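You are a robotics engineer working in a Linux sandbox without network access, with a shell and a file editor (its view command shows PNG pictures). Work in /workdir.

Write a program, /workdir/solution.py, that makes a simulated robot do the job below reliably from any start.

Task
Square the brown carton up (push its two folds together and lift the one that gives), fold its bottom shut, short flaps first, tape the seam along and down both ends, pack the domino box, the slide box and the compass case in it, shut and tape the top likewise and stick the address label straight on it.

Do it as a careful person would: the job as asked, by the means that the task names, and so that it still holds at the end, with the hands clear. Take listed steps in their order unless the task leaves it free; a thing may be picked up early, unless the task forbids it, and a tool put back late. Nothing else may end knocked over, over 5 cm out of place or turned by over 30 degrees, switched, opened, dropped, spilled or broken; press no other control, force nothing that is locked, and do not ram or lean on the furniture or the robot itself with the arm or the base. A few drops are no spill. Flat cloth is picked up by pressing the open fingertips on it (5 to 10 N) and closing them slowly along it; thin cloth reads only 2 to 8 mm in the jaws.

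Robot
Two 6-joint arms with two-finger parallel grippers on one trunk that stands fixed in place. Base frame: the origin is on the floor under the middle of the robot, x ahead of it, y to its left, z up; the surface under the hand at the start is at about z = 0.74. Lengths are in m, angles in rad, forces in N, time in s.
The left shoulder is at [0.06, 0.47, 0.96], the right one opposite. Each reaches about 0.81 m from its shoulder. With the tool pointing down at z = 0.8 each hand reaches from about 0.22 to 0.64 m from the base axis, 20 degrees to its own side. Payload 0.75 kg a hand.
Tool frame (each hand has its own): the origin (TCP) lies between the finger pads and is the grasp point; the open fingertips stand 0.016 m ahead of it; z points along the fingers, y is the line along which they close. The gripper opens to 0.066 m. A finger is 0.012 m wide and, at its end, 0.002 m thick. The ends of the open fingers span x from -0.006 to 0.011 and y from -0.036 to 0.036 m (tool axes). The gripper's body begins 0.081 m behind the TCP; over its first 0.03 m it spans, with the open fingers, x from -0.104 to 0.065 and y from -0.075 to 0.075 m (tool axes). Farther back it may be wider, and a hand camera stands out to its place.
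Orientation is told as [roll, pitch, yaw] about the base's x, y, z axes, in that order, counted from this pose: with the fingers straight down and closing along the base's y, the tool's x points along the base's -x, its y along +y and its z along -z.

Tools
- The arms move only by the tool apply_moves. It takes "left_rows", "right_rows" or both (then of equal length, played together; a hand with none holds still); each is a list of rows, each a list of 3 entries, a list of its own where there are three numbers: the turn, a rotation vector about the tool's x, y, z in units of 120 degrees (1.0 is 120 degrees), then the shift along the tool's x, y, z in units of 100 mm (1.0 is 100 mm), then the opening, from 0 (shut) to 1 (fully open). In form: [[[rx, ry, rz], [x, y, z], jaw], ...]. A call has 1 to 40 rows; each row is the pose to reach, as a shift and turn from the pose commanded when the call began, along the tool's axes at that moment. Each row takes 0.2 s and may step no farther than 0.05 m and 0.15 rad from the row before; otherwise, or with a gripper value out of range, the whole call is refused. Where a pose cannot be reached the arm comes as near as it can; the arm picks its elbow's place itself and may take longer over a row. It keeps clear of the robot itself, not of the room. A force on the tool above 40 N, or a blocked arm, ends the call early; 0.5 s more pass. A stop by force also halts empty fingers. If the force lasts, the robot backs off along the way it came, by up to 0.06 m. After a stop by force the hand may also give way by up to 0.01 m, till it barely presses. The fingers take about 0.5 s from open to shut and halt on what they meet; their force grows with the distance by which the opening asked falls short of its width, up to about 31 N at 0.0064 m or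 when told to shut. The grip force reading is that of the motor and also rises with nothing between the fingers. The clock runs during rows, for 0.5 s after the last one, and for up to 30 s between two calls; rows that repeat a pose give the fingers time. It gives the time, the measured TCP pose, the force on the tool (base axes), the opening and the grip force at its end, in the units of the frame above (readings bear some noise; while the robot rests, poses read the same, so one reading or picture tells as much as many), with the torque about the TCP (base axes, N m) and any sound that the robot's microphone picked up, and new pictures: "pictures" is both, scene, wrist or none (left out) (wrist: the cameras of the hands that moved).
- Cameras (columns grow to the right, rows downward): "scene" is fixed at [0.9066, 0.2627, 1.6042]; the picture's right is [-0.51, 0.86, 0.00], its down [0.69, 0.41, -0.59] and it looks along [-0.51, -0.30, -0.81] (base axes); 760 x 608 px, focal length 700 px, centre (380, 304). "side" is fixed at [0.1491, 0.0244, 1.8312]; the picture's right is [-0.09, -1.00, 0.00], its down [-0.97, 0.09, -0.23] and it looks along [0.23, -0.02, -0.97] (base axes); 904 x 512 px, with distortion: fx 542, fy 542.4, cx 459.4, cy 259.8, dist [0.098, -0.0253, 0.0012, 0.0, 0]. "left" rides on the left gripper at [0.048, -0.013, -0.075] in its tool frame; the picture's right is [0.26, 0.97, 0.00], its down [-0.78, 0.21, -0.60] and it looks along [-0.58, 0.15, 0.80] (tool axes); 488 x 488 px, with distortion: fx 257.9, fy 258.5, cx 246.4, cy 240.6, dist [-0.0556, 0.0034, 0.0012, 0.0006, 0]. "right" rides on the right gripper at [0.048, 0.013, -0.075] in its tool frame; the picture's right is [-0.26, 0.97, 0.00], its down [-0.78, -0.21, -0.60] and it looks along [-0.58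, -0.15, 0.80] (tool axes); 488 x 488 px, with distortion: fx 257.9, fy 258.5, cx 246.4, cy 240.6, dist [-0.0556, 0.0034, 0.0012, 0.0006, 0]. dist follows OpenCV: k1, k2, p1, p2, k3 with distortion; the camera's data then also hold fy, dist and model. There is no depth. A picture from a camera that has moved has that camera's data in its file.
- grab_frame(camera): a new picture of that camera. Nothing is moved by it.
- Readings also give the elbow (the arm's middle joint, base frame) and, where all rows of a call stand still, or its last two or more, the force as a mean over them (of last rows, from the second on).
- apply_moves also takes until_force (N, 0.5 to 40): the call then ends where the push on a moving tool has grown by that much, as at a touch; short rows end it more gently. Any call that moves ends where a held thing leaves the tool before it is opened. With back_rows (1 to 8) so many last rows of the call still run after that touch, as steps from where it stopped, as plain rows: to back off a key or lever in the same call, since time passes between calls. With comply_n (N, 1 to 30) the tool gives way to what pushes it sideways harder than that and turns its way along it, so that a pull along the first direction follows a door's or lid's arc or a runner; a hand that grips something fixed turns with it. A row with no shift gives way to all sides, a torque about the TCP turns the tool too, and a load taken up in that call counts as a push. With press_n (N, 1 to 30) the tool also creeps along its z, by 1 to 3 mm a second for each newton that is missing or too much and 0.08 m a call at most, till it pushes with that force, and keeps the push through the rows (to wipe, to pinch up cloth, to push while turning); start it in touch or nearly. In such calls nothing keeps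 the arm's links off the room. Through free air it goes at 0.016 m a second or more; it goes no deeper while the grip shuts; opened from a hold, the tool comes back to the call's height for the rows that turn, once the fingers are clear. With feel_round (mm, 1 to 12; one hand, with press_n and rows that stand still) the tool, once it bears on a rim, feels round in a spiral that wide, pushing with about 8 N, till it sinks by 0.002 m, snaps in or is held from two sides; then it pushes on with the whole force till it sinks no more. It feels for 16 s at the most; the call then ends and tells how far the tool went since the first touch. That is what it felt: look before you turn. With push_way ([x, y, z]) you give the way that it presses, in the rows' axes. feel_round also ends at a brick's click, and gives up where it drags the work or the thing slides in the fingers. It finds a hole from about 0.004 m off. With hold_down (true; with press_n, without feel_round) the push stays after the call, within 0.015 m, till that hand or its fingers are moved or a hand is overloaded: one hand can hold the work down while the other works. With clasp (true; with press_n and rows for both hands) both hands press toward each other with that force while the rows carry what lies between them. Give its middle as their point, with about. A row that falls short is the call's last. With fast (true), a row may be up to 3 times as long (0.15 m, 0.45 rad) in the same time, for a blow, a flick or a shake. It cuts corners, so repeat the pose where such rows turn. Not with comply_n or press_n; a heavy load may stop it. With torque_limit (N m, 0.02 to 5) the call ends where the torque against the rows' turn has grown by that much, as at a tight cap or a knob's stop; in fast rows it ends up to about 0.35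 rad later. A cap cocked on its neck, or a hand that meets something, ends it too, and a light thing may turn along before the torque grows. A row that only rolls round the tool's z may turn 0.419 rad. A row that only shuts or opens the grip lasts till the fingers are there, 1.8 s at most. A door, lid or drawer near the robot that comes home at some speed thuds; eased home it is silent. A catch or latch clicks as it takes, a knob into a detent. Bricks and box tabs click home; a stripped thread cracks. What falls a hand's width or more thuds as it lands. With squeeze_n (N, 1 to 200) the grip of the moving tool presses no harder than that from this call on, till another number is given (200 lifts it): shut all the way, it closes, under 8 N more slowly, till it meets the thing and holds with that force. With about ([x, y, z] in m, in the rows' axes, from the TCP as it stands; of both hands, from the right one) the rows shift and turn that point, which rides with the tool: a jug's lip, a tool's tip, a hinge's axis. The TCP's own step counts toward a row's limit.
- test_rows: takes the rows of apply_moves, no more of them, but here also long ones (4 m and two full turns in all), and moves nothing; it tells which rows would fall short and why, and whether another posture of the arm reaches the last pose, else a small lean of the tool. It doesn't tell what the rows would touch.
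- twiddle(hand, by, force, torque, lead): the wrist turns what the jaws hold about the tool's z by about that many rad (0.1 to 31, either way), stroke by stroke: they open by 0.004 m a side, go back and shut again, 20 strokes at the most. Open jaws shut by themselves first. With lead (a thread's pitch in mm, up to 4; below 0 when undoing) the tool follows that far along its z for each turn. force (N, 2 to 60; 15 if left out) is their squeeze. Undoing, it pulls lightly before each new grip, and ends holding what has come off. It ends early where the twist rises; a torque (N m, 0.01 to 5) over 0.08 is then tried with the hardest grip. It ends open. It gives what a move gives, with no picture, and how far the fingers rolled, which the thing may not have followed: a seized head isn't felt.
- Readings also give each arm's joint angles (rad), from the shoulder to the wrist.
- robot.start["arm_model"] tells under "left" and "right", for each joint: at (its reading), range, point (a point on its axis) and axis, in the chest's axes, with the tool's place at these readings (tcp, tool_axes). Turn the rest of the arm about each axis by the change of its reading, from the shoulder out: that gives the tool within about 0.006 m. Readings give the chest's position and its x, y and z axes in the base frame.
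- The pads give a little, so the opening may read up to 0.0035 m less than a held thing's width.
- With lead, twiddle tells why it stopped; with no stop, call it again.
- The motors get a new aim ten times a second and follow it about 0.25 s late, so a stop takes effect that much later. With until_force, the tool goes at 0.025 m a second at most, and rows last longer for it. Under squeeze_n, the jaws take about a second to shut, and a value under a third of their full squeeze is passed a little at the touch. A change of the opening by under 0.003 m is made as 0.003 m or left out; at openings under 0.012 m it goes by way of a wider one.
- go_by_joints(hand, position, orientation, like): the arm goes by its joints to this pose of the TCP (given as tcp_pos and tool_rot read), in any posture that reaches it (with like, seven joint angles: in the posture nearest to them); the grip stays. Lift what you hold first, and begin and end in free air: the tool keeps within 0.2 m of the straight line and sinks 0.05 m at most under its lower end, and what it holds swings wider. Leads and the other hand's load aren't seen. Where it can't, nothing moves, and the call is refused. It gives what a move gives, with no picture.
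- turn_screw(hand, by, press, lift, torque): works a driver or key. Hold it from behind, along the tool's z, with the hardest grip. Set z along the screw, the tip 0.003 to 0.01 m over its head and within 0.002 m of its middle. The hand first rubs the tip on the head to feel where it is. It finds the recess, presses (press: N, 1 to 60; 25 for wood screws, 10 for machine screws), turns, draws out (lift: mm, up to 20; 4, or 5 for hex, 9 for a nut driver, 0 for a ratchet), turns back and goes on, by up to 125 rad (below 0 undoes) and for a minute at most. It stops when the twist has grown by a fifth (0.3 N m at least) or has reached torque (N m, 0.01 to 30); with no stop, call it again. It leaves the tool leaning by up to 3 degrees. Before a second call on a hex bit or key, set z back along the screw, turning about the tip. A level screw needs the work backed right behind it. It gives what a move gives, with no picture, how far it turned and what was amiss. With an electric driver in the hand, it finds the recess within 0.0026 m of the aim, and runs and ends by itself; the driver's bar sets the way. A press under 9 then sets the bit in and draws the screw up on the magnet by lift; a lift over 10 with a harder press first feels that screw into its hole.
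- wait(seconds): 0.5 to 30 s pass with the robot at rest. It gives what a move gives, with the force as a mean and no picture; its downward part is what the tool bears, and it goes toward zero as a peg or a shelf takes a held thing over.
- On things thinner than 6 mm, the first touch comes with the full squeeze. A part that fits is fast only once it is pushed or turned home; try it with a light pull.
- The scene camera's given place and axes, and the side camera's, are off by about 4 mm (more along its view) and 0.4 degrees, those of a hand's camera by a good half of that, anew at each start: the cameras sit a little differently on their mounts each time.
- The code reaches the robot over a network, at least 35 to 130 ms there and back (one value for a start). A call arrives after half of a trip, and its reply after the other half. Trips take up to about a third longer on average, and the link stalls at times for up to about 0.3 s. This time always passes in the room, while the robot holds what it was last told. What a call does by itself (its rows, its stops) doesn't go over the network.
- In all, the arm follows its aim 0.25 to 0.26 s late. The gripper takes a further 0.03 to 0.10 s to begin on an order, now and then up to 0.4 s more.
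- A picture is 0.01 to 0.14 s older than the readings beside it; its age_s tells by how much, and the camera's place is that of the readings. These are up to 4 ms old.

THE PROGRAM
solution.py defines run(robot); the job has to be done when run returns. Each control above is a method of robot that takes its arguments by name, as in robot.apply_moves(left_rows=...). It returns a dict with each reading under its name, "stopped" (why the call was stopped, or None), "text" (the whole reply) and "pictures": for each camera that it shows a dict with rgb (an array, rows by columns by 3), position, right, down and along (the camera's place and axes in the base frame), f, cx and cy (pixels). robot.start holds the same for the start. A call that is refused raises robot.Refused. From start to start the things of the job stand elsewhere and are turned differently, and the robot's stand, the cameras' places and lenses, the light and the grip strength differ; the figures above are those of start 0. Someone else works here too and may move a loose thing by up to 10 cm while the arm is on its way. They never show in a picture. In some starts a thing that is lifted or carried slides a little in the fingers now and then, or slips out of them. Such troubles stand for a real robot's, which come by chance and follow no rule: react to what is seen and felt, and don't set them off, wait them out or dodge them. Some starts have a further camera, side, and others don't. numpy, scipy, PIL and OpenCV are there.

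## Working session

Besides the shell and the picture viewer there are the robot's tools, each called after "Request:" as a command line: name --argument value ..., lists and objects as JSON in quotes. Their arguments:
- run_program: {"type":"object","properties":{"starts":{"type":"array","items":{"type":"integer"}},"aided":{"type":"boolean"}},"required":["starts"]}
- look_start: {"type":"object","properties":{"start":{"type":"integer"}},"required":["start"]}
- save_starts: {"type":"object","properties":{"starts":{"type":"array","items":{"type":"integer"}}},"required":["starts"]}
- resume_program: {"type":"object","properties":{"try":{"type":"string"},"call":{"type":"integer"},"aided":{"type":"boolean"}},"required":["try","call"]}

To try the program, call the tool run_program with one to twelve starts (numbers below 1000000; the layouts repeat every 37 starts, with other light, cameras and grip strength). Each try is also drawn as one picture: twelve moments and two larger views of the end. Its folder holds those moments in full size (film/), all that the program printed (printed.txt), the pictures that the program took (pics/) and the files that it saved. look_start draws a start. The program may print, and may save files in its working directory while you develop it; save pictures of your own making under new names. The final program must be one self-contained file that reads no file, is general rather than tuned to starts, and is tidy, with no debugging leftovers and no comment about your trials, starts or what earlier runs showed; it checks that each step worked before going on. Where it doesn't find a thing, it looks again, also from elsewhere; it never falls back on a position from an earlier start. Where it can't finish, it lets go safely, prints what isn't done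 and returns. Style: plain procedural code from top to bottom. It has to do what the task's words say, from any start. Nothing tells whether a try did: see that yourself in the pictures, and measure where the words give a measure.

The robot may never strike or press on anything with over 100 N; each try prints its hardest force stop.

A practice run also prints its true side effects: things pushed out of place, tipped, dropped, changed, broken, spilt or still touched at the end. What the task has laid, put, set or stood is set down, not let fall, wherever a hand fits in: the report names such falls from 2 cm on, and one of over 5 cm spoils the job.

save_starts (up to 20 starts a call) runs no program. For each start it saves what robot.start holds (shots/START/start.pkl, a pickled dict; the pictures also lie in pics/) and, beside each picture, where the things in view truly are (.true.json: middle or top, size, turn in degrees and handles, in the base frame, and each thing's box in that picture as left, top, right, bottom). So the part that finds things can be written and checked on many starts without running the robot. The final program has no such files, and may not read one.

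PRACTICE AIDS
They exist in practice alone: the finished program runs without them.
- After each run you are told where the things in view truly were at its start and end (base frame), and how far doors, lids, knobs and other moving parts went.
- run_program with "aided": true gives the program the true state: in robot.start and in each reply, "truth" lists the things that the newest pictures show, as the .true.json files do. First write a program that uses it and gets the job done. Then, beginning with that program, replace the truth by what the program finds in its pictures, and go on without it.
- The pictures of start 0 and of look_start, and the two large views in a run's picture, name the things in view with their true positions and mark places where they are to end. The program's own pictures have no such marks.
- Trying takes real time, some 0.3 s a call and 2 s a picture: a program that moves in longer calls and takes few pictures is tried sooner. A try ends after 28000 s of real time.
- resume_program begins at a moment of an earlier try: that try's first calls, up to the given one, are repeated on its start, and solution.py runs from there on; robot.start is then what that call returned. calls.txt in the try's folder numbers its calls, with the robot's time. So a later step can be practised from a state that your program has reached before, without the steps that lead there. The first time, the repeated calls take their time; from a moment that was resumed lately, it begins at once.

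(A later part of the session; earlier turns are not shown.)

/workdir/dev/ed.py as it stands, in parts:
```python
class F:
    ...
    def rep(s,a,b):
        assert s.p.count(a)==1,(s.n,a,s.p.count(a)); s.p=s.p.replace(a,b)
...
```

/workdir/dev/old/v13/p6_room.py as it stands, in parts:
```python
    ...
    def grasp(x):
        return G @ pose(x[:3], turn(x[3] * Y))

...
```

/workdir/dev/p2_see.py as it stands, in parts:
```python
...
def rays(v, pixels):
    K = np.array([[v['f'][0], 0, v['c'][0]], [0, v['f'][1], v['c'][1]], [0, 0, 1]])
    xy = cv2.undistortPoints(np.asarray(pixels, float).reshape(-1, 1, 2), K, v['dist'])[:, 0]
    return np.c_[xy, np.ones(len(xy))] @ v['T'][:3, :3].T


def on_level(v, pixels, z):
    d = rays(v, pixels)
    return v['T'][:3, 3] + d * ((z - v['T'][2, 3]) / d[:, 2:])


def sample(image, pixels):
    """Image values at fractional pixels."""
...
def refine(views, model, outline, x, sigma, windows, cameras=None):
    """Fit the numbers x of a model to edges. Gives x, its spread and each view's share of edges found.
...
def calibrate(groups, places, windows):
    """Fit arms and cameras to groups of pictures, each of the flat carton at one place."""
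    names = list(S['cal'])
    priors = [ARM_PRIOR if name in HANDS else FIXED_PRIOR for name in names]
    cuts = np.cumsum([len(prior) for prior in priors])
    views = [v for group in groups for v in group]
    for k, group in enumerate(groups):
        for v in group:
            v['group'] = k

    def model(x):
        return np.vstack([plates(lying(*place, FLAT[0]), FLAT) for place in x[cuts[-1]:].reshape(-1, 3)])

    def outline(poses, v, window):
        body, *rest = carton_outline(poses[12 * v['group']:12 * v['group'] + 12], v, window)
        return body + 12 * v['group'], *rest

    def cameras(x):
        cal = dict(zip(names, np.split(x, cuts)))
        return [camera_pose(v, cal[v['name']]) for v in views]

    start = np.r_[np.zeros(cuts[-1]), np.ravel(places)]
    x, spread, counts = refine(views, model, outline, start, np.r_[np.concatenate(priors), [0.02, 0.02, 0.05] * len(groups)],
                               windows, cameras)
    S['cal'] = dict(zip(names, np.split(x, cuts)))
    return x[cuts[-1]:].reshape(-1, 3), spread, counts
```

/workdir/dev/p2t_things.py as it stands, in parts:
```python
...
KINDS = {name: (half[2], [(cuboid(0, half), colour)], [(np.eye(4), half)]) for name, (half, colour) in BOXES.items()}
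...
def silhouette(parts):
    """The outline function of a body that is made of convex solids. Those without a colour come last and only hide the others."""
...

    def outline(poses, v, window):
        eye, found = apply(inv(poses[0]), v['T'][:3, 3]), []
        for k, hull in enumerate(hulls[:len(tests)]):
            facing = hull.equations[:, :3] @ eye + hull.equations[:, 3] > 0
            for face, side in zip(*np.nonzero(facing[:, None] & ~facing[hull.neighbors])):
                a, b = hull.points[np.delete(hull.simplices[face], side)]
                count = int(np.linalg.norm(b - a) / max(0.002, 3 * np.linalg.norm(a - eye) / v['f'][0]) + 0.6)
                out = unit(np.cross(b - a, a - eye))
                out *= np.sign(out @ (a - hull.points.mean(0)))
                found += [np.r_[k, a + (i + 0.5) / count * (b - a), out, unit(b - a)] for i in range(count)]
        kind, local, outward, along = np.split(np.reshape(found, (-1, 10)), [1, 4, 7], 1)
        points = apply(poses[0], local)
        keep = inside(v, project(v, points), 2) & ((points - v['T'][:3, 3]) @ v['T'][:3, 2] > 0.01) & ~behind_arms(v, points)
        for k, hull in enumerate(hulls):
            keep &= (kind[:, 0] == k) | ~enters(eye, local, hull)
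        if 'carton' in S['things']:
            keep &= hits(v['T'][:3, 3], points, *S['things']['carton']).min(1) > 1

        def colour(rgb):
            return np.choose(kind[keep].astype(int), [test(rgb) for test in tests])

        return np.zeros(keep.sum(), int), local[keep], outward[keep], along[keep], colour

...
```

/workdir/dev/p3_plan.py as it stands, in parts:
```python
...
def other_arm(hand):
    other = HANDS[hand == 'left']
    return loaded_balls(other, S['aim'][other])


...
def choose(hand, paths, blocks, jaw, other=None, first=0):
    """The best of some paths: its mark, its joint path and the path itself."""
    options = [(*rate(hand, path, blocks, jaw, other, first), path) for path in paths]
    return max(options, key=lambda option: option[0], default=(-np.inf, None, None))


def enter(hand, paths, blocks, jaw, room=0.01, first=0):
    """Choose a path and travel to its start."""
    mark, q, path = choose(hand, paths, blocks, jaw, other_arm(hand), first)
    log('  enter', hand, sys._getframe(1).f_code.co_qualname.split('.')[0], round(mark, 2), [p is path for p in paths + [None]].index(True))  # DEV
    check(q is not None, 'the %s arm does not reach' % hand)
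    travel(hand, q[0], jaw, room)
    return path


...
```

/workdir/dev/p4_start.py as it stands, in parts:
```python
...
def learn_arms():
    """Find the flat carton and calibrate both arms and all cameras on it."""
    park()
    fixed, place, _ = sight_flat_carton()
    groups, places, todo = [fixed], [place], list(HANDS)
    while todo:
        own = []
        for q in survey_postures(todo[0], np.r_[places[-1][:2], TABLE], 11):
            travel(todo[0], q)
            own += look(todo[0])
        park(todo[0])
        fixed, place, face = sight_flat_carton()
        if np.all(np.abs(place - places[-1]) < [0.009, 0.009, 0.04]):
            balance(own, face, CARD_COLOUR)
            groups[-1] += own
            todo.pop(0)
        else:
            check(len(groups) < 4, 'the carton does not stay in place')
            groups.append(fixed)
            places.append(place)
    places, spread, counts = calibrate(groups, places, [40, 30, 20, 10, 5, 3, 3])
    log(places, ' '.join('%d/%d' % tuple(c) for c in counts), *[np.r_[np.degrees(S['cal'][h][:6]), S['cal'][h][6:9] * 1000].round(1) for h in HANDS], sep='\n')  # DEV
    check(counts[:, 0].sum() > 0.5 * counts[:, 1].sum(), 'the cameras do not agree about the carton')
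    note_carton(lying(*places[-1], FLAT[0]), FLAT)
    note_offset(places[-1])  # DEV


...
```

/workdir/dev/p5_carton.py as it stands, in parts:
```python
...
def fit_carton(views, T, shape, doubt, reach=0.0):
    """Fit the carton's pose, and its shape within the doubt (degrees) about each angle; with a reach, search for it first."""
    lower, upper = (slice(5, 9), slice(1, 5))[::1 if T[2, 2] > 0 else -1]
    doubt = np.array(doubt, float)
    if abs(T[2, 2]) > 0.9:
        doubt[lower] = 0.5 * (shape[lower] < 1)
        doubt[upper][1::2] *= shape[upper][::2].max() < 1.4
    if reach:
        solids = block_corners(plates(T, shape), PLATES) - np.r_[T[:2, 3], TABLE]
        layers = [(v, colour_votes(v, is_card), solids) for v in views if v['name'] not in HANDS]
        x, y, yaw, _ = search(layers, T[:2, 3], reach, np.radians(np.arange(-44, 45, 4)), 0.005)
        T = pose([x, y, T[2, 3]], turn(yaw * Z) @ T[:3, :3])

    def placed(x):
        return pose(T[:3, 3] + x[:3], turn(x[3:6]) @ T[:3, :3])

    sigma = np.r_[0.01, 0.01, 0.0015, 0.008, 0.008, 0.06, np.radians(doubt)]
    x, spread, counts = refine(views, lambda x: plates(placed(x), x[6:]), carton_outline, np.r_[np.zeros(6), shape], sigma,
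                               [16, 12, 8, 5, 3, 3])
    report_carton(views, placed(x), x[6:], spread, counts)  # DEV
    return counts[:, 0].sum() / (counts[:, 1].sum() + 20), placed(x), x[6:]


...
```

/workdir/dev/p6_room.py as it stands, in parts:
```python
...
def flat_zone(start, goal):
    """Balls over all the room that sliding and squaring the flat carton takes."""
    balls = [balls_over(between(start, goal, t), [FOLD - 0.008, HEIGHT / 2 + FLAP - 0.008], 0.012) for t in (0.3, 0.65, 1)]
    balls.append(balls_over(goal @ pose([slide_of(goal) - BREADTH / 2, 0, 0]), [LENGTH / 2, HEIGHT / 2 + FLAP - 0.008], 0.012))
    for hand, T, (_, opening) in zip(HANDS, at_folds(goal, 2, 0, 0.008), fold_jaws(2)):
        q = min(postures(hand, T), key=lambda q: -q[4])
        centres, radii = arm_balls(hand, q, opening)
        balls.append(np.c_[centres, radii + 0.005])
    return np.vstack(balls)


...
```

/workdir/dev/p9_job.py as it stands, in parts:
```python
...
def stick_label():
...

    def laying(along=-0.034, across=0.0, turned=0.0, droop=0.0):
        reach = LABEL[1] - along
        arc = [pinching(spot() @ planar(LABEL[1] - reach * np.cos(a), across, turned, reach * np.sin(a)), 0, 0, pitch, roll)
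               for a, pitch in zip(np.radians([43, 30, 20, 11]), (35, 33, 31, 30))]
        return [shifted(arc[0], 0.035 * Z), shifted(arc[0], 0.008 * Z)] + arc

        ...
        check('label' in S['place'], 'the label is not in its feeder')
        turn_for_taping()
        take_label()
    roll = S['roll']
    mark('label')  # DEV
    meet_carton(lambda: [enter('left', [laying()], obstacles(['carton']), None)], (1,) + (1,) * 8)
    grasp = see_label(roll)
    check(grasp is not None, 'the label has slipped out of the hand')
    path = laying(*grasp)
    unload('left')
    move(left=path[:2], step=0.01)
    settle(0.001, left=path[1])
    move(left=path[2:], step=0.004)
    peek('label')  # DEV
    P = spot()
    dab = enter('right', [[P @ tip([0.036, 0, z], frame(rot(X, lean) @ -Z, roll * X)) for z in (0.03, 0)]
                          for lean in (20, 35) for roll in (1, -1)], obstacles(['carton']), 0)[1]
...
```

```bash
cd /workdir/dev; cat p8_tape.py
```

```text
# ------------------------------------------------ turning the carton about

CORNER = np.array([LENGTH / 2 + CARD, BREADTH / 2 + CARD])


def round_edge(point, out, up, lean, roll, back=0.0):
    """Open jaws astride an edge of the carton; the fingers lean from along the edge (0) to square on it (90 degrees)."""
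    a = np.radians(lean)
    return tip(point + (back - 0.033 + 0.006 * abs(np.cos(a))) * out, frame(-out * np.sin(a) - up * np.cos(a), roll * np.cross(up, out)))


def turn_carton(place, yaw):
    """Take the carton by two opposite edges and slide it to a place, with its seam at this yaw."""
    goal = planar(*place, yaw - ALONG, deck()[2, 3])

    def way():
        return [between(deck(), goal, t) for t in np.linspace(0, 1, int(gap(deck(), goal)[1] / 0.2) + 3)]

    def prepare():
        paths = []
        for hand in HANDS:
            point, out, options = np.r_[-SIGN[hand] * CORNER[::-1], -0.022], -SIGN[hand] * unit(X + Y), []
            for lean, roll in [(lean, roll) for lean in (20, 30, 40, 55) for roll in (1, -1)]:
                H, off_ = round_edge(point, out, Z, lean, roll), shifted(round_edge(point, out, Z, lean, roll, 0.025), 0.02 * Z)
                if any(clearance(hand, q, S['things']['carton'], 1, first=14) > 0.006 for q in postures(hand, deck() @ H)):
                    options.append([deck() @ off_] + [T @ H for T in way()] + [goal @ off_])
            paths.append(enter(hand, options, obstacles(['carton']), 1))
        return paths

    for _ in range(3):
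        distance, angle = gap(deck(), goal)
        if distance < 0.012 and angle < 0.06:
            return
        paths, start = meet_carton(prepare), deck()
        holds_ = [inv(start) @ path[1] for path in paths]
        move(*(path[1] for path in paths), step=0.008)
        for T in way():
            force = 6 * T[:3, :3] @ unit(np.r_[CORNER[::-1], 0])
            move(*(T @ H for H in holds_), forces={'left': -force, 'right': force}, step=0.012, angle=0.06, rows=4)
        push(left=np.zeros(3), right=np.zeros(3))
        move(*(goal @ inv(start) @ path[0] for path in paths), step=0.012)
        note_carton(goal @ inv(start) @ S['carton'])
        find_carton((1,) + (6,) * 8)
    raise Failed('the carton does not turn')


def turn_over():
    """Clasp the carton by two opposite edges and roll it about its diagonal onto its bottom."""
    slant = np.arctan2(CORNER[1], CORNER[0])
    goal = planar(*SITE, slant, TABLE + 0.078 + CARD)

    def way():
        start = deck() @ pose([0, 0, -0.078], turn(-slant * Z))
        middle = planar(*(start[:2, 3] + SITE) / 2, 0, 0.98)
        rise, sink = ([(T, 0), (shifted(T, 0.03 * Z), 0), (between(shifted(T, (0.98 - T[2, 3]) * Z), middle, 0.4), 0.6)] for T in (start, goal))
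        return [(T, 0, k) for T, k in rise] + [(middle, a, 1) for a in range(0, 181, 15)] + [(T, 180, k) for T, k in sink[::-1]]

    def clasp(hand, roll, T, rolled, share, back=0.0):
        out = rot(Y, rolled) @ turn((slant - np.pi / 4) * Z) @ (-SIGN[hand] * Y)
        lean = 50 + 40 * share
        return T @ round_edge(-SIGN[hand] * np.linalg.norm(CORNER) * Y, out, rot(Y, rolled) @ Z, lean if rolled < 90 else 180 - lean, roll, back)

    def prepare():
        return [enter(hand, [[clasp(hand, roll, *way()[0], 0.04)] + [clasp(hand, roll, *stage) for stage in way()]
                             + [clasp(hand, roll, *way()[-1], 0.04)] for roll in (1, -1)], obstacles(['carton']), 1) for hand in HANDS]

    if S['carton'][2, 2] < 0:
        return
    glance()
    clear_zone(site_zone())
    paths, stages = meet_carton(prepare), way()
    S['guesses'] = [(goal @ pose(R=rot(Y, 180)) @ inv(stages[0][0]) @ S['carton'], S['shape'])]
    move(*(path[1] for path in paths), step=0.008)
    for first, last in ((0, 0), (1, 1), (2, 2), (3, 3), (4, 15), (16, 16), (17, 17), (18, 18)):
        force = 6 * stages[last][0][:3, 1]
        move(*(path[first + 1:last + 2] for path in paths), forces={'left': -force, 'right': force}, step=0.012, angle=0.08,
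             rows=4 if first == last else 2)
    peek()  # DEV
    push(left=np.zeros(3), right=np.zeros(3))
    move(*(path[-1] for path in paths), step=0.012)
    note_carton(*S['guesses'][0])
    find_carton((1,) + (6,) * 8)


# ------------------------------------------------------------------ taping

ROLLER, RADIUS = np.array([0.141, -0.05, 0]), 0.0125
END = LENGTH / 2 + CARD + RADIUS - 0.001
# How the hand holds the gun: the TCP in the gun's frame, then the gun's swing, twist and roll between the fingers.
GUN_HUNG = np.array([-0.063, -0.017, -0.012, np.radians(47), 0, 0])
GUN_PLATE = np.array([[x, y, z] for x, y in ((-0.024, 0.012), (0.075, 0.012), (0.147, -0.045), (0.141, -0.058), (-0.024, -0.04))
                      for z in (-0.028, -0.025)])
GUN_BALLS = np.array([[x, -0.017, 0, 0.018] for x in np.arange(-0.14, -0.03, 0.025)]
                     + [[*corner, 0.024] for corner in drum(0.036, 0.0085, 0.032, -0.008, 0.008).reshape(9, -1, 3)[:, :2].reshape(-1, 3)]
                     + [[x, y, z, 0.017] for x, y in ((0.10, -0.03), (0.125, -0.025), (0.137, -0.046)) for z in (-0.014, 0.014)]
                     + [[x, -0.038, -0.027, 0.012] for x in np.arange(-0.02, 0.1, 0.025)])


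def gun_grip(grasp):
    return pose(grasp[:3], turn(-grasp[4] * Z) @ turn(-grasp[3] * Y) @ turn(grasp[5] * X) @ GUN_GRASP[:3, :3])


def load_gun(grasp):
    G = inv(gun_grip(grasp))
    S['grasp'], S['point']['right'] = grasp, apply(G, ROLLER)
    S['load']['right'] = np.c_[apply(G, GUN_BALLS[:, :3]), GUN_BALLS[:, 3]]
    S['weight']['right'] = (apply(G, [0.02, 0, 0]), 3.4)


def see_gun(twist):
    """Note how the gun lies between the fingers, given about how far it is twisted. Gives its twist in degrees."""
    check(width('right') > 0.012, 'the tape gun has slipped out of the hand')
    T, views = tool('right'), look(*fixed_cameras(), 'right')
    *fixed, own = [v['T'] for v in views]
    expected = np.r_[S['grasp'][:4], np.radians(twist), 0]

    def fit(change, doubt, windows):
        x, spread, counts = refine(views, lambda x: (shifted(T, x[6:]) @ inv(gun_grip(x[:6])))[None],
                                   silhouette(KINDS['tape gun'][1] + [(GUN_PLATE, None)]), np.r_[expected + change, 0, 0, 0],
                                   doubt + [0.003] * 3, windows + [12, 8, 5, 3, 3], lambda x: fixed + [shifted(own, x[6:])])
        report_gun(views, x[:6], spread, counts)  # DEV
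        return counts[:, 0].sum() / (counts[:, 1].sum() + 20), x[:6]

    best = fit(0, [0.005, 0.0015, 0.003, 0.025, 0.05, 0.015], [16])
    for change in (0, [0.015, 0, 0, 0, 0, 0], [-0.015, 0, 0, 0, 0, 0], [0.012, 0, 0.02, 0, 0, 0], [0, 0, 0, -0.15, 0, 0]):
        if best[0] < 0.4:
            share, grasp = fit(change, [0.006, 0.002, 0.006, 0.06, 0.06, 0.02], [24])
            best = (share, grasp) if share > best[0] + 0.05 else best
    load_gun(best[1] if best[0] > 0.25 else expected)
    return np.degrees(S['grasp'][4])


def rolling(s, z, lean, twist):
    """Tool pose with the gun's roller at s along the seam and z over the deck; the gun leans the way that it goes.

    Twisted backward, the gun tips over a finger's edge and so loses some of its swing. On the near end it strays toward
    the hand, and is set on a little to the other side."""
    a, x = np.radians(lean), 0.01 * (s > 0 > z)
    R = np.column_stack([[0, -np.sin(a), -np.cos(a)], [0, -np.cos(a), np.sin(a)], -X])
    swing_ = S['grasp'][3] + 0.9 * np.radians(min(twist + 1, 0))
    return deck() @ pose([x, s, z] - R @ ROLLER, R) @ gun_grip(np.r_[S['grasp'][:3], swing_, np.radians(twist), S['grasp'][5]])


def plan_seam():
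    stages = [(-0.15, 0.03, 12, 0), (-0.14, -0.042, 0, 0), (-END, 0, 0, 6), (-0.105, 0, 0, 8), (-0.105, 0.02, 20, 3), (0, 0.005, 20, 3),
              (0.135, 0, 20, 3), (0.132, 0, 64, 0), (0.11, -0.05, 62, -7), (0.15, -0.05, 34, -6)]
    return rate('right', [rolling(*stage) for stage in stages], obstacles(['carton']), None)


def take_gun():
    """Take the gun by its handle and let it swing down against the hand; ease the grip where it sticks on its way."""
    _, *arc = approach('right', 'tape gun', plan_gun, 0.8)
    move(right=arc[0], step=0.015)
    settle(right=arc[0])
    grip(right=0, rest=5)
    check(holds('right', 0.022), 'the tape gun is not between the fingers')
    move(right=arc[1:], step=0.012)
    note_held('right', 'tape gun', None)
    load_gun(GUN_HUNG)
    move(right=shifted(arc[-1], 0.04 * Z))
    see_gun(0)
    for force in (20, 14):
        if S['grasp'][3] < np.radians(42):
            squeeze('right', force, 2)
            squeeze('right', FULL, 2)
            load_gun(GUN_HUNG)
            see_gun(0)
    log('  seam', plan_seam()[0])  # DEV
    check(np.all(np.abs(S['grasp'] - GUN_HUNG)[:4] < [0.015, 0.01, 0.01, 0.12]), 'the tape gun does not hang as it should')


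def put_gun():
    """Set the gun down in its place, roller first, and let it swing flat."""
    gun = S['berth']
    mark, q, (above, *arc) = plan_gun(shifted(gun, gun[:3, :3] @ np.maximum((S['grasp'] - GUN_HUNG)[:3] * [1, 0, 1], [-1, 0, 0])))
    check(q is not None, 'the tape gun can not be put back')
    travel('right', nearest('right', shifted(arc[-1], 0.03 * Z), q[-1]), None, 0.015)
    move(right=arc[:1:-1], step=0.012)
    unload('right')
    note_thing('tape gun', gun)
    move(right=arc[1::-1], step=0.008)
    settle(right=arc[0])
    grip(right=0.8)
    move(right=above, step=0.02)
    find_thing('tape gun', look(*fixed_cameras(), 'right'), [(gun[:2, 3], 0.1)])


def roll_to(s, z, lean, twist, along=0.0, down=0.0, **options):
    """Move the roller to a place on its track, pressing along the seam and down with these forces."""
    move(right=rolling(s, z, lean, twist), forces={'right': along * deck()[:3, 1] - down * Z}, **{'step': 0.005, 'angle': 0.05, **options})
    gun_truth('%4.0f %4.0f %2.0f %4.1f F%.1f' % (1000 * s, 1000 * z, lean, twist, along + down))  # DEV


def hold_flaps():
    """Press both long flaps shut with the left hand's fingers, one on each side of the seam."""
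    def prepare():
        paths = [[deck() @ tip([0, 0.01, z], rot(Z, -swing_) @ frame(rot(X, -lean) @ -Z, -X)) for z in (0.075, 0.03, 0.003)]
                 for lean, swing_ in ((46, 0), (52, 15))]
        return [enter('left', paths, obstacles(['carton']), 1, 0.008)]

    (path,) = meet_carton(prepare)
    move(left=path[1:], step=0.008)
    push(left=-20 * Z)
    set_flaps(upper_flaps()[:2], [90, 90])
    see_carton((1,) + (1,) * 8)


def hold_beside():
    """Shift the left hand from the seam to the far flap, out of the gun's way."""
    move(left=shifted(aimed('left'), 0.025 * Z + 0.03 * deck()[:3, 1]), forces={'left': np.zeros(3)}, rows=4)
    path = enter('left', [[deck() @ tip([0.058, 0.03, z], frame(rot(Y, 52) @ -Z, Y)) for z in (0.028, 0.003)]], obstacles(['carton']), 0, 0.008)
    move(left=path[1], step=0.008)
    push(left=-20 * Z)


def tape_far_end():
    """Press the roller on the far end till the tape takes, and roll it up. Gives the force that this took.

    Pressing on an end twists the gun in the fingers by about a degree for each newton."""
    roll_to(-0.138, -0.04, 0, 0, step=0.012)
    settle(0.002, right=rolling(-0.138, -0.04, 0, 0))
    listen()
    for k, force in enumerate((4, 5, 6, 7)):
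        roll_to(-END, 0.0015 * k - 0.04, 0, force, force, rows=3)
        if 'rip' in listen():
            break
    roll_to(-END, -0.027, 0, force + 1, force + 1)
    roll_to(-END, -0.001, 0, force + 1, force + 1)
    check('rip' in listen(), 'the tape does not take on the far end')
    return force


def tape_along():
    """Take the roller over the far edge, find the tape's end there, and roll along the seam."""
    roll_to(-END - 0.002, 0, 0, 3, rows=5)
    roll_to(-END - 0.002, 0.012, 6, 2.5)
    roll_to(-0.12, 0.02, 14, 2.5)
    roll_to(-0.105, 0.02, 20, 2.5)
    sounds = listen()
    for s in (-0.104, -0.115, -0.125):
        roll_to(s, RADIUS, 20, 2.5, down=8, rows=5)
        roll_to(-0.056, RADIUS, 20, 2.5, down=8)
        heard_ = listen()
        sounds += heard_
        if 'rip' in heard_:
            break
    hold_beside()
    roll_to(0.06, RADIUS, 20, 3, down=8, step=0.006)
    sounds += listen()
    roll_to(0.105, RADIUS, 20, 3, down=8, step=0.006)
    roll_to(0.134, RADIUS, 20, 3, down=7, step=0.004)
    last = listen()
    check('rip' in last and 'snap' not in sounds + last, 'the tape does not run along the seam')


def tape_near_end(force):
    """Meet the near end below its edge, press till the tape is heard to go on, roll down and tip the blade on."""
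    roll_to(0.133, 0.004, 20, 0, rows=4)
    roll_to(0.133, 0.004, 64, -1, step=0.007)
    twist = see_gun(-1)
    mark('near')  # DEV
    roll_to(0.133, -0.013, 64, twist)
    settle(0.002, 2, right=rolling(0.133, -0.013, 64, twist))
    roll_to(END, -0.013, 63, twist, -3, rows=4)
    roll_to(END, -0.013, 62, -2, -force, rows=4)
    for k in range(4):
        for z in (0.005 * k - 0.014, -0.028):
            roll_to(END, z, 62, 0.5 - force, -force - k / 2, rows=3)
        sounds = listen()
        if 'rip' in sounds:
            break
    check('rip' in sounds and 'snap' not in sounds, 'the tape does not go on down the near end')
    for z in (-0.038, -0.048, -0.04):
        roll_to(END, z, 60, 0.5 - force, -force - k / 2 - 0.5)
    for lean in (46, 38, 33, 29, 25, 21):
        roll_to(END + 0.0002 * (60 - lean), -0.04, lean, 1 - force, 3 - force, angle=0.04)
        if 'snap' in listen():
            break
    log('  CUT', lean, k, force)  # DEV
    roll_to(0.15, -0.04, 36, -4)
    roll_to(0.14, 0.05, 45, -4, step=0.008)


def lay_tape():
    """Lay one strip up the far end, along the seam and down the near end."""
    hold_flaps()
    q = plan_seam()[1]
    check(q is not None, 'the tape gun does not reach the seam')
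    travel('right', q[0], None, 0.012)
    see_gun(0)
    mark('wall')  # DEV
    force = tape_far_end()
    tape_along()
    tape_near_end(min(force + 2, 7))
    move(left=shifted(aimed('left'), 0.05 * Z + 0.03 * deck()[:3, 0]), right=rolling(0.05, 0.09, 45, -4), forces={'left': np.zeros(3)}, rows=4)
    see_gun(-3)


def turn_for_taping():
    glance()
    clear_zone(site_zone())
    turn_carton(SITE, TURNED)


def tape_seam():
    seam = 'bottom seam' if S['carton'][2, 2] > 0 else 'top seam'
    if seam not in S['done']:
        turn_for_taping()
        take_gun()
        lay_tape()
        S['done'].append(seam)
        put_gun()
    find_carton((1,) + (3,) * 8)
    keep('tape', pack_views(look(*fixed_cameras(), *HANDS)))  # DEV
    if np.any(S['shape'][upper_flaps()[:2] - 3] < np.radians(80)):
        S['done'].remove(seam)
        raise Failed('the tape does not hold the flaps down')
```

```bash
cd /workdir/dev; cat > /tmp/e2.py <<'EOF'
from ed import F
with F('p2_see.py') as f:
    f.rep('''def on_level(v, pixels, z):
    d = rays(v, pixels)
    return v['T'][:3, 3] + d * ((z - v['T'][2, 3]) / d[:, 2:])


''', '')
    f.rep("    x, spread, counts = refine(views, model, outline, start", "    x, _, counts = refine(views, model, outline, start")
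    f.rep("reshape(-1, 3), spread, counts", "reshape(-1, 3), counts")
with F('p4_start.py') as f:
    f.rep("places, spread, counts = calibrate(", "places, counts = calibrate(")
with F('p5_carton.py') as f:
    f.rep("x, spread, counts = refine(", "x, _, counts = refine(")
    f.rep("x[6:], spread, counts)  # DEV", "x[6:], _, counts)  # DEV")
with F('p8_tape.py') as f:
    f.rep("x, spread, counts = refine(", "x, _, counts = refine(")
    f.rep("x[:6], spread, counts)  # DEV", "x[:6], _, counts)  # DEV")
    f.rep("    mark, q, (above, *arc)", "    _, q, (above, *arc)")
with F('p3_plan.py') as f:
    f.rep("    mark, q, path = choose(hand, paths, blocks, jaw, other_arm(hand), first)", "    _, q, path = choose(hand, paths, blocks, jaw, other_arm(hand), first)")
    f.rep("round(mark, 2), [p is", "round(_, 2), [p is")
with F('p2t_things.py') as f:
    f.rep("    def outline(poses, v, window):", "    def outline(poses, v, _):")
with F('p9_job.py') as f:
    f.rep("turned=0.0, droop=0.0):", "turned=0.0):")
    f.rep("path = laying(*grasp)", "path = laying(*grasp[:3])")
EOF
PYTHONPATH=. python3 /tmp/e2.py; python3 final.py; cp /tmp/sol_089.py ../solution.py; grep -n "x, _, counts = refine" -A2 p2_see.py p5_carton.py p8_tape.py | cut -c1-150; cat p5_carton.py | sed -n 1,135p
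```

```text
undefined set()
unused {'rays'}
2488 lines; longest 145
p2_see.py:371:    x, _, counts = refine(views, model, outline, start, np.r_[np.concatenate(priors), [0.02, 0.02, 0.05] * len(groups)],
p2_see.py-372-                               windows, cameras)
p2_see.py-373-    S['cal'] = dict(zip(names, np.split(x, cuts)))
--
p5_carton.py:34:    x, _, counts = refine(views, lambda x: plates(placed(x), x[6:]), carton_outline, np.r_[np.zeros(6), shape], sigma,
p5_carton.py-35-                               [16, 12, 8, 5, 3, 3])
p5_carton.py-36-    report_carton(views, placed(x), x[6:], _, counts)  # DEV
--
p8_tape.py:120:        x, _, counts = refine(views, lambda x: (shifted(T, x[6:]) @ inv(gun_grip(x[:6])))[None],
p8_tape.py-121-                                   silhouette(KINDS['tape gun'][1] + [(GUN_PLATE, None)]), np.r_[expected + change, 0, 0, 0],
p8_tape.py-122-                                   doubt + [0.003] * 3, windows + [12, 8, 5, 3, 3], lambda x: fixed + [shifted(own, x[6:])])


# ------------------------------------------------------ finding the carton

def note_carton(T, shape=None):
    S['carton'] = T
    if shape is not None:
        S['shape'] = np.array(shape, float)
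    S['things']['carton'] = (plates(T, S['shape']), PLATES)


def on_table(T, lift=0.0, shape=None):
    lowest = block_corners(plates(T, S['shape'] if shape is None else shape), PLATES)[..., 2].min()
    return shifted(T, (TABLE + lift - lowest) * Z)


def fit_carton(views, T, shape, doubt, reach=0.0):
    """Fit the carton's pose, and its shape within the doubt (degrees) about each angle; with a reach, search for it first."""
    lower, upper = (slice(5, 9), slice(1, 5))[::1 if T[2, 2] > 0 else -1]
    doubt = np.array(doubt, float)
    if abs(T[2, 2]) > 0.9:
        doubt[lower] = 0.5 * (shape[lower] < 1)
        doubt[upper][1::2] *= shape[upper][::2].max() < 1.4
    if reach:
        solids = block_corners(plates(T, shape), PLATES) - np.r_[T[:2, 3], TABLE]
        layers = [(v, colour_votes(v, is_card), solids) for v in views if v['name'] not in HANDS]
        x, y, yaw, _ = search(layers, T[:2, 3], reach, np.radians(np.arange(-44, 45, 4)), 0.005)
        T = pose([x, y, T[2, 3]], turn(yaw * Z) @ T[:3, :3])

    def placed(x):
        return pose(T[:3, 3] + x[:3], turn(x[3:6]) @ T[:3, :3])

    sigma = np.r_[0.01, 0.01, 0.0015, 0.008, 0.008, 0.06, np.radians(doubt)]
    x, _, counts = refine(views, lambda x: plates(placed(x), x[6:]), carton_outline, np.r_[np.zeros(6), shape], sigma,
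                               [16, 12, 8, 5, 3, 3])
    report_carton(views, placed(x), x[6:], _, counts)  # DEV
    return counts[:, 0].sum() / (counts[:, 1].sum() + 20), placed(x), x[6:]


def flap_support(v, votes, poses, flap):
    """How well a picture bears a flap out: by its edges, and by card where it is and nothing else would be."""
    T, eye = poses[flap], v['T'][:3, 3]
    body, *edges, colour = carton_outline(poses, v, 4)
    own = (body == flap) & (np.abs(edges[0][:, 1] + np.sign(7.5 - flap) * FLAP / 2) > 0.015)
    local, outward, along = (a[own] @ T[:3, :3].T for a in edges)
    pixels, _, found, shown = find_edges(v, local + T[:3, 3], outward, along, colour, 4)
    miss = np.linalg.norm(pixels - project(v, local + T[:3, 3]), axis=1)
    face = apply(T, lattice((-1, 1), (-1, 1), 0, 10) * (PLATES[flap] - 0.005))
    others, pixels = hits(eye, face, np.delete(poses, flap, 0), np.delete(PLATES, flap, 0)).min(1), project(v, face)
    card = sample(votes, pixels) * inside(v, pixels) * (others > 1)
    area = np.where(np.isinf(others), card, np.minimum(card, 0)).sum() * abs(unit(eye - T[:3, 3]) @ T[:3, 2])
    return np.sum(found * np.exp(-(miss / 3) ** 2)) - 0.3 * shown.sum() + area


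def read_flaps(views):
    """Try all angles for each upper flap, and note those that the pictures bear out best."""
    votes = [colour_votes(v, is_card) for v in views]
    for flap in upper_flaps():
        angles, scores = np.r_[np.degrees(S['shape'][flap - 3]), -20:100:4], []
        for angle in angles:
            poses = plates(S['carton'], np.where(np.arange(9) == flap - 3, np.radians(angle), S['shape']))
            scores.append(sum(flap_support(v, seen, poses, flap) for v, seen in zip(views, votes)))
        log('   flap', flap, *['%d:%.0f' % (angles[k], scores[k]) for k in [0, *np.argsort(scores)[:-4:-1]]])  # DEV
        if max(scores) > scores[0] + 6:
            set_flaps([flap], [angles[np.argmax(scores)]])


def free_hands():
    return [hand for hand in HANDS if hand not in S['load']]


def see_carton(doubt=(2,) + (4,) * 8, guesses=(), flaps=False):
    """Look at the carton from where the hands are and note how it is. Gives the share of its edges that were found."""
    views = look(*fixed_cameras(), *free_hands())
    best = fit_carton(views, S['carton'], S['shape'], doubt)
    for T, shape in [(S['carton'], S['shape']), *guesses]:
        if best[0] < (0.7 if guesses else 0.55):
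            best = max(best, fit_carton(views, T, shape, doubt, 0.13), key=lambda fit: fit[0])
    keep('fit', pack_views(views))  # DEV
    if flaps and best[0] > 0.25:
        note_carton(*best[1:])
        read_flaps(views)
        best = fit_carton(views, S['carton'], S['shape'], doubt)
    if best[0] > 0.35:
        note_carton(*best[1:])
    return best[0]


def find_carton(doubt=(6,) + (6,) * 8, guesses=(), flaps=False):
    """Stand back and look at the carton from both sides."""
    for distance in (0.36, 0.45):
        watch(S['carton'][:3, 3], free_hands(), distance)
        if see_carton(doubt, guesses, flaps) > 0.35:
            return
    raise Failed('the carton is not as it should be')


def meet_carton(prepare, doubt=(2,) + (4,) * 8):
    """Let the hands go to the carton and look at it; begin anew where it has been moved. Gives the hands' paths."""
    for _ in range(4):
        before = S['carton']
        paths = prepare()
        if see_carton(doubt) < 0.3:
            find_carton()
            continue
        distance, angle = gap(before, S['carton'])
        if distance < 0.012 and angle < 0.08:
            change = S['carton'] @ inv(before)
            change = planar(*(S['carton'] - planar(0, 0, yaw_of(change)) @ before)[:2, 3], yaw_of(change), 0)
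            return [[change @ T for T in path] for path in paths]
    raise Failed('the carton does not stay in place')


def deck():
    """Frame on the middle of the carton's upper opening: x across it away from the robot, y along it to the left."""
    T = S['carton']
    return pose(T[:3, 3] + (HEIGHT / 2 + CARD / 2) * Z, frame(Z, T[:3, 0] * np.sign(T[:3, 0] @ [-0.5, 1, 0])))


def upper_flaps():
    """Plate numbers of the upper flaps: near, far, right and left."""
    normals = plates(S['carton'], S['shape'])[:4, :3, 2] @ deck()[:3, :2]
    return (4 if S['carton'][2, 2] > 0 else 8) + np.c_[normals.argmin(0), normals.argmax(0)].ravel()


def set_flaps(flaps, angles):
    shape = S['shape'].copy()
    shape[np.array(flaps) - 3] = np.radians(angles)
    note_carton(S['carton'], shape)


def around(*touched):
    """The obstacles without these plates of the carton."""
    poses, halves = obstacles(['carton'])
    return tuple(np.concatenate([a, np.delete(b, touched, 0)]) for a, b in zip((poses, halves), S['things']['carton']))
```

```bash
sleep 150; cat /tmp/dry_out.txt; cat /tmp/d1.txt /tmp/d2.txt | wc -l
```

```text
0
```

```bash
cd /workdir/dev; grep -n "rays(" *.py | head; grep -n "def rays" -A12 p2_see.py; sed -n 1,8p p2_see.py
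```

```text
p2_see.py:53:def rays(v, pixels):
p2_see.py:152:    points = np.stack(np.broadcast_arrays(centre[0] + ticks[None], centre[1] + ticks[:, None], z), -1)
53:def rays(v, pixels):
54-    K = np.array([[v['f'][0], 0, v['c'][0]], [0, v['f'][1], v['c'][1]], [0, 0, 1]])
55-    xy = cv2.undistortPoints(np.asarray(pixels, float).reshape(-1, 1, 2), K, v['dist'])[:, 0]
56-    return np.c_[xy, np.ones(len(xy))] @ v['T'][:3, :3].T
57-
58-
59-def sample(image, pixels):
60-    """Image values at fractional pixels."""
61-    flat = pixels.reshape(-1, 2)[:, ::-1].T
62-    if image.ndim == 2:
63-        return map_coordinates(image, flat, order=1, mode='nearest').reshape(pixels.shape[:-1])
64-    return np.stack([sample(image[..., k], pixels) for k in range(image.shape[2])], -1)
65-

# ----------------------------------------------------------------- cameras

FIXED_PRIOR = np.r_[[0.005] * 3, np.radians([0.4] * 3)]
TABLE_COLOUR, CARD_COLOUR = np.array([119, 100, 84]), np.array([188, 150, 104])


def view(name, picture):
```

```bash
for i in $(seq 1 40); do [ -s /tmp/dry_out.txt ] && break; sleep 5; done; cat /tmp/dry_out.txt
```

```text
0 ok l-turn_over:-0.36 S D |1 ok l-turn_over:-0.36 C D G |2 ok l-turn_over:-0.36 C G |3 ok l-turn_over:-0.36 l-pack_box:-0.04 C C |4 ok l-turn_over:-0.36 G |5 ok l-turn_over:-0.36|6 ok l-turn_over:-0.36 C S G |7 ok l-turn_over:-0.36 l-pack_box:-0.09|8 ok l-turn_over:-0.36 C S D |9 ok l-turn_over:-0.36|10 ok l-turn_over:-0.36 G |11 ok l-turn_over:-0.36|12 ok l-turn_over:-0.36 D |13 ok l-turn_over:-0.36 G |14 ok l-turn_over:-0.36 G |15 ok l-turn_over:-0.36|16 ok l-square_up:-0.07 l-turn_over:-0.36 C S D G |17 ok l-turn_over:-0.36|18 ok l-turn_over:-0.36|19 ok l-turn_over:-0.36|20 ok l-turn_over:-0.36 C D G |21 ok l-turn_over:-0.36 S G |22 ok l-turn_over:-0.36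 C G |23 ok l-turn_over:-0.36 G |24 ok l-turn_over:-0.36 D G |25 ok l-turn_over:-0.36 l-pack_box:-0.04|26 ok l-turn_over:-0.36 G |27 ok l-turn_over:-0.36 S D |28 ok l-turn_over:-0.36 S G |29 ok l-turn_over:-0.36 l-pack_box:-0.03|30 ok l-turn_over:-0.36 G |31 ok l-turn_over:-0.36 S |32 ok l-turn_over:-0.36 C S |33 ok l-turn_over:-0.36 G |34 ok l-turn_over:-0.36|35 ok l-turn_over:-0.36 D G |36 ok l-turn_over:-0.36|
```

```bash
cd /workdir/dev; cat > /tmp/e3.py <<'EOF'
from ed import F
with F('p2_see.py') as f:
    f.rep('''def rays(v, pixels):
    K = np.array([[v['f'][0], 0, v['c'][0]], [0, v['f'][1], v['c'][1]], [0, 0, 1]])
    xy = cv2.undistortPoints(np.asarray(pixels, float).reshape(-1, 1, 2), K, v['dist'])[:, 0]
    return np.c_[xy, np.ones(len(xy))] @ v['T'][:3, :3].T


''', '')
    f.rep("                               windows, cameras)", "                          windows, cameras)")
with F('p5_carton.py') as f:
    f.rep("                               [16, 12, 8, 5, 3, 3])", "                          [16, 12, 8, 5, 3, 3])")
with F('p8_tape.py') as f:
    f.rep("                                   silhouette(KINDS['tape gun'][1] + [(GUN", "                              silhouette(KINDS['tape gun'][1] + [(GUN")
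    f.rep("                                   doubt + [0.003] * 3", "                              doubt + [0.003] * 3")
EOF
PYTHONPATH=. python3 /tmp/e3.py; grep "^16 " /tmp/d1.txt | cut -c1-400; sed -n 1,200p dry.py | cut -c1-200 | head -70; cat build.py
```

```text
16 ok t=880 cpu 16 l-square_up:-0.07 l-turn_over:-0.36 compass case [ 0.474 -0.494] [ 0.48 -0.508] slide box [0.248 0.19 ] [0.27 0.19] domino box [0.364 0.308] [0.36 0.31] tape gun [ 0.404 -0.353] [ 0.405 -0.393]
exec(open('/workdir/dev/sim.py').read())
def layout(s):
    T={}
    for k in starts():
        if k%37==s:
            for n,t in things(k).items(): T.setdefault(n,t)
    return T
def flat_of(T):
    if 'brown carton' in T: c=T['brown carton']; a=np.radians(c['yaw']); p=np.array(c['centre'][:2])
    else:
        c=T['brown carton front top flap']; a=np.arctan2(c['axis'][1],c['axis'][0]); p=np.array(c['pivot'][:2])-0.048*np.array([-np.sin(a),np.cos(a)])
    return np.r_[p+0.075*np.array([np.cos(a),np.sin(a)]),a]
def P_(t): return planar(*t['centre'][:2],np.radians(t['yaw']),t['centre'][2])
def see_carton(*a,**k): return 1
def look(*a): return [None]
def glance(): pass
def settle(*a,**k): pass
def peek(*a,**k): pass
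def watch_gun(*a): pass
def pack_views(v): return {}
def fit_edges(n,v,T,*a): return 0,T
def see_gun(t): return t
def gun_truth(*a): pass
def mark(*a): pass
def listen(): return 'rip snap' if sys._getframe(1).f_locals.get('lean') else 'rip'
def see_label(r): return np.array([-0.034,0,0,0.1])
def holds(*a): return True
def check_box(h): pass
_in=in_carton
def in_carton(n):
    try: _in(n)
    except TypeError: pass
    return True
_of=open_folds
def open_folds(F,first,slide):
    for a in (2,12,28,45,65,92): move(*at_folds(F,a,slide*np.clip(1.3*(a-28)/64,0,1)))
    return True
def find_thing(name,views,regions):
    T=S['place'].get(name, S['rest'].get(name))
    if name=='tape gun': T=pose([*regions[0][0],T[2,3]],T[:3,:3])
    note_thing(name,T); return T
LINES=[]
def log(*a,**k): LINES.append(' '.join(map(str,a)))
S0=pickle.dumps(S)
exec(os.environ.get("SET",""))
for s in map(int,sys.argv[2:]):
    S.clear(); S.update(pickle.loads(S0)); r=fake_at('009','cal'); S['place']={}; LINK['quiet']=2; LINES.clear(); T=layout(s); t0=time.time()
    for h in HANDS: S['force'].setdefault(h,np.zeros(3))
    S['things']={'board':([pose([0.74, 0, 0.84], rot(Y, 30))], [np.array([0.07, 0.4, 0.2])])}
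    T.setdefault('blue tape gun',{'centre':[0.45,T['compass case']['centre'][1]+0.15,0.769],'yaw':10})
    for n in KINDS: note_thing(n,P_(T[TRUE_NAME.get(n,n)]))
    note_carton(lying(*flat_of(T),FLAT[0]),FLAT); S['home']=S['place']['tape gun']
    feet = np.vstack([block_corners(*b).reshape(-1, 3)[:, :2] for n, b in S['things'].items() if n != 'board']); S['table']=feet.min(0),feet.max(0); S['berth']=S['home']
    try:
        for k in range(2,15): STEPS[k][1](); LINES.append('STEP %d'%k)
        res='ok'
    except Failed as e: res='step %d %s'%(k,traceback.format_exc()[-330:] if sys.argv[1]=='v' else e)
    M={}
    for l in LINES:
        w=l.split()
        if w[:1]==["enter"]: M[w[1][0]+"-"+w[2]]=min(M.get(w[1][0]+"-"+w[2],9),float(w[3]))
        if w[:1]==["seam"]: M["seam"]=min(M.get("seam",9),float(w[1]))
    low=["%s:%.2f"%kv for kv in M.items() if kv[1]<float(os.environ.get("LOW",0.1))]
    low+=[' '.join(l.split()[1:]) for l in LINES if l.startswith('  SHIFT') and os.environ.get('SH')]
    print(s,res,'t=%.0f'%r.t,'cpu %.0f'%(time.time()-t0),*low)
    if sys.argv[1]=='v': print(' | '.join(' '.join(l.split()) for l in LINES).replace('enter ',''))
"""build.py LAST [RUN FIRST] [x=EXP.py] [noside]: solution.py from the parts; runs steps FIRST..LAST"""
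import sys, glob, base64, pickle, zlib
d='/workdir/dev/'; a=sys.argv[1:]
exp=[x[2:] for x in a if x.startswith('x=')]; without=tuple(x.replace('noside','side') for x in a if x in('noside','lean')); a=[x for x in a if not x.startswith('x=') and x not in('noside','lean')]
src=''.join(open(f).read() for f in sorted(glob.glob(d+'p[0-9]*.py')))+open(d+'dev_rt.py').read()+''.join(open(d+x).read() for x in exp)
blob=None; first=0
if len(a)>1:
    run=(glob.glob('/workdir/runs/%s_*'%a[1]) or glob.glob('/workdir/runs/%s'%a[1].replace(':','_start')))[0]; first=int(a[2]) if a[2].isdigit() else 0
    raw=open(run+'/mark_%s.pkl'%a[2],'rb').read(); blob=base64.b64encode(zlib.compress(raw)).decode()
    print('resume',run.split('/')[-1],'call',pickle.loads(raw)['n'])
src+='\n\ndef run(robot):\n    dev_run(robot, %d, %s, %r, %r)\n'%(first,a[0],blob,without)
compile(src,'s','exec'); open('/workdir/solution.py','w').write(src)
```

```bash
cd /workdir/dev; export OMP_NUM_THREADS=1; (SH=1 LOW=0.1 python3 dry.py v 16 | cut -c1-700) ; sed -i 's/radii + 0.005\])/radii + 0.002])/' p6_room.py; (SH=1 LOW=0.1 python3 dry.py v 16 | cut -c1-700); grep -E "^site|SHIFT|square_up" ../runs/089_start53/log.txt
```

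```text
16 ok t=880 cpu 16 l-square_up:-0.07 l-fold_other_flaps:-0.01 l-turn_over:-0.36 l-pack_box:-0.02 compass case [ 0.474 -0.494] [ 0.48 -0.508] slide box [0.248 0.19 ] [0.27 0.19] domino box [0.364 0.308] [0.36 0.31] tape gun [ 0.404 -0.353] [ 0.405 -0.393]
site [ 0.44 -0.08] -82.0 | SHIFT compass case [ 0.474 -0.494] [ 0.48 -0.508] | #55 t=4 | l [0.343 0.426 1.15 ] e[-2 2 1] r[ 0.1 -0.1 0.1] F[0 0 0] w66.0 g0 | r [ 0.47 -0.496 0.825] e[-4 0 -7] r[ 0.2 1. -0.3] F[0 0 0] w66.0 g0 | #56 t=5 | r [ 0.469 -0.496 0.787] e[-5 0 -7] r[ 0.1 1. -0.3] F[0 0 0] w66.0 g0 | #57 t=6 | r [ 0.469 -0.496 0.765] e[-5 0 -7] r[ 0.1 1. -0.3] F[0 0 0] w66.0 g0 | #58 t=8 | GRIP compass case 0.0 0 | #59 t=9 | r [ 0.477 -0.497 0.839] e[ 4 -1 7] r[ 0. -1. -0.3] F[0 0 0] w0.0 g0 | #60 t=10 | r [ 0.48 -0.511 0.828] e[ 0 -1 -4] r[ 0.1 0.5 -0. ] F[0 0 0] w0.0 g0 | #61 t=12 | r [ 0.475 -0.51 0.767] e[-5 0 -7] r[ 0.2 1. -0. ] F[0 0 0] w0.0 g0 | #62 t=13 | r [ 0.475 -0.51 0.767
16 ok t=880 cpu 16 l-square_up:-0.07 l-fold_other_flaps:-0.01 l-turn_over:-0.36 l-pack_box:-0.02 compass case [ 0.474 -0.494] [ 0.48 -0.508] slide box [0.248 0.19 ] [0.27 0.19] domino box [0.364 0.308] [0.36 0.31] tape gun [ 0.404 -0.353] [ 0.405 -0.393]
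site [ 0.44 -0.08] -82.0 | SHIFT compass case [ 0.474 -0.494] [ 0.48 -0.508] | #55 t=4 | l [0.343 0.426 1.15 ] e[-2 2 1] r[ 0.1 -0.1 0.1] F[0 0 0] w66.0 g0 | r [ 0.47 -0.496 0.825] e[-4 0 -7] r[ 0.2 1. -0.3] F[0 0 0] w66.0 g0 | #56 t=5 | r [ 0.469 -0.496 0.787] e[-5 0 -7] r[ 0.1 1. -0.3] F[0 0 0] w66.0 g0 | #57 t=6 | r [ 0.469 -0.496 0.765] e[-5 0 -7] r[ 0.1 1. -0.3] F[0 0 0] w66.0 g0 | #58 t=8 | GRIP compass case 0.0 0 | #59 t=9 | r [ 0.477 -0.497 0.839] e[ 4 -1 7] r[ 0. -1. -0.3] F[0 0 0] w0.0 g0 | #60 t=10 | r [ 0.48 -0.511 0.828] e[ 0 -1 -4] r[ 0.1 0.5 -0. ] F[0 0 0] w0.0 g0 | #61 t=12 | r [ 0.475 -0.51 0.767] e[-5 0 -7] r[ 0.2 1. -0. ] F[0 0 0] w0.0 g0 | #62 t=13 | r [ 0.475 -0.51 0.767
site [ 0.44 -0.08] -82.0
  SHIFT compass case [ 0.475 -0.492] [ 0.48  -0.506]
  SHIFT slide box [0.249 0.191] [0.27  0.189]
  SHIFT tape gun [ 0.405 -0.35 ] [ 0.405 -0.391]
  enter left square_up -0.19 0
  enter right square_up 0.21 0
```

```bash
cd /workdir/dev; sed -i 's/radii + 0.002\])/radii + 0.005])/' p6_room.py; python3 final.py; python3 build.py 14 noside lean
```

```text
undefined set()
unused set()
2482 lines; longest 145
```

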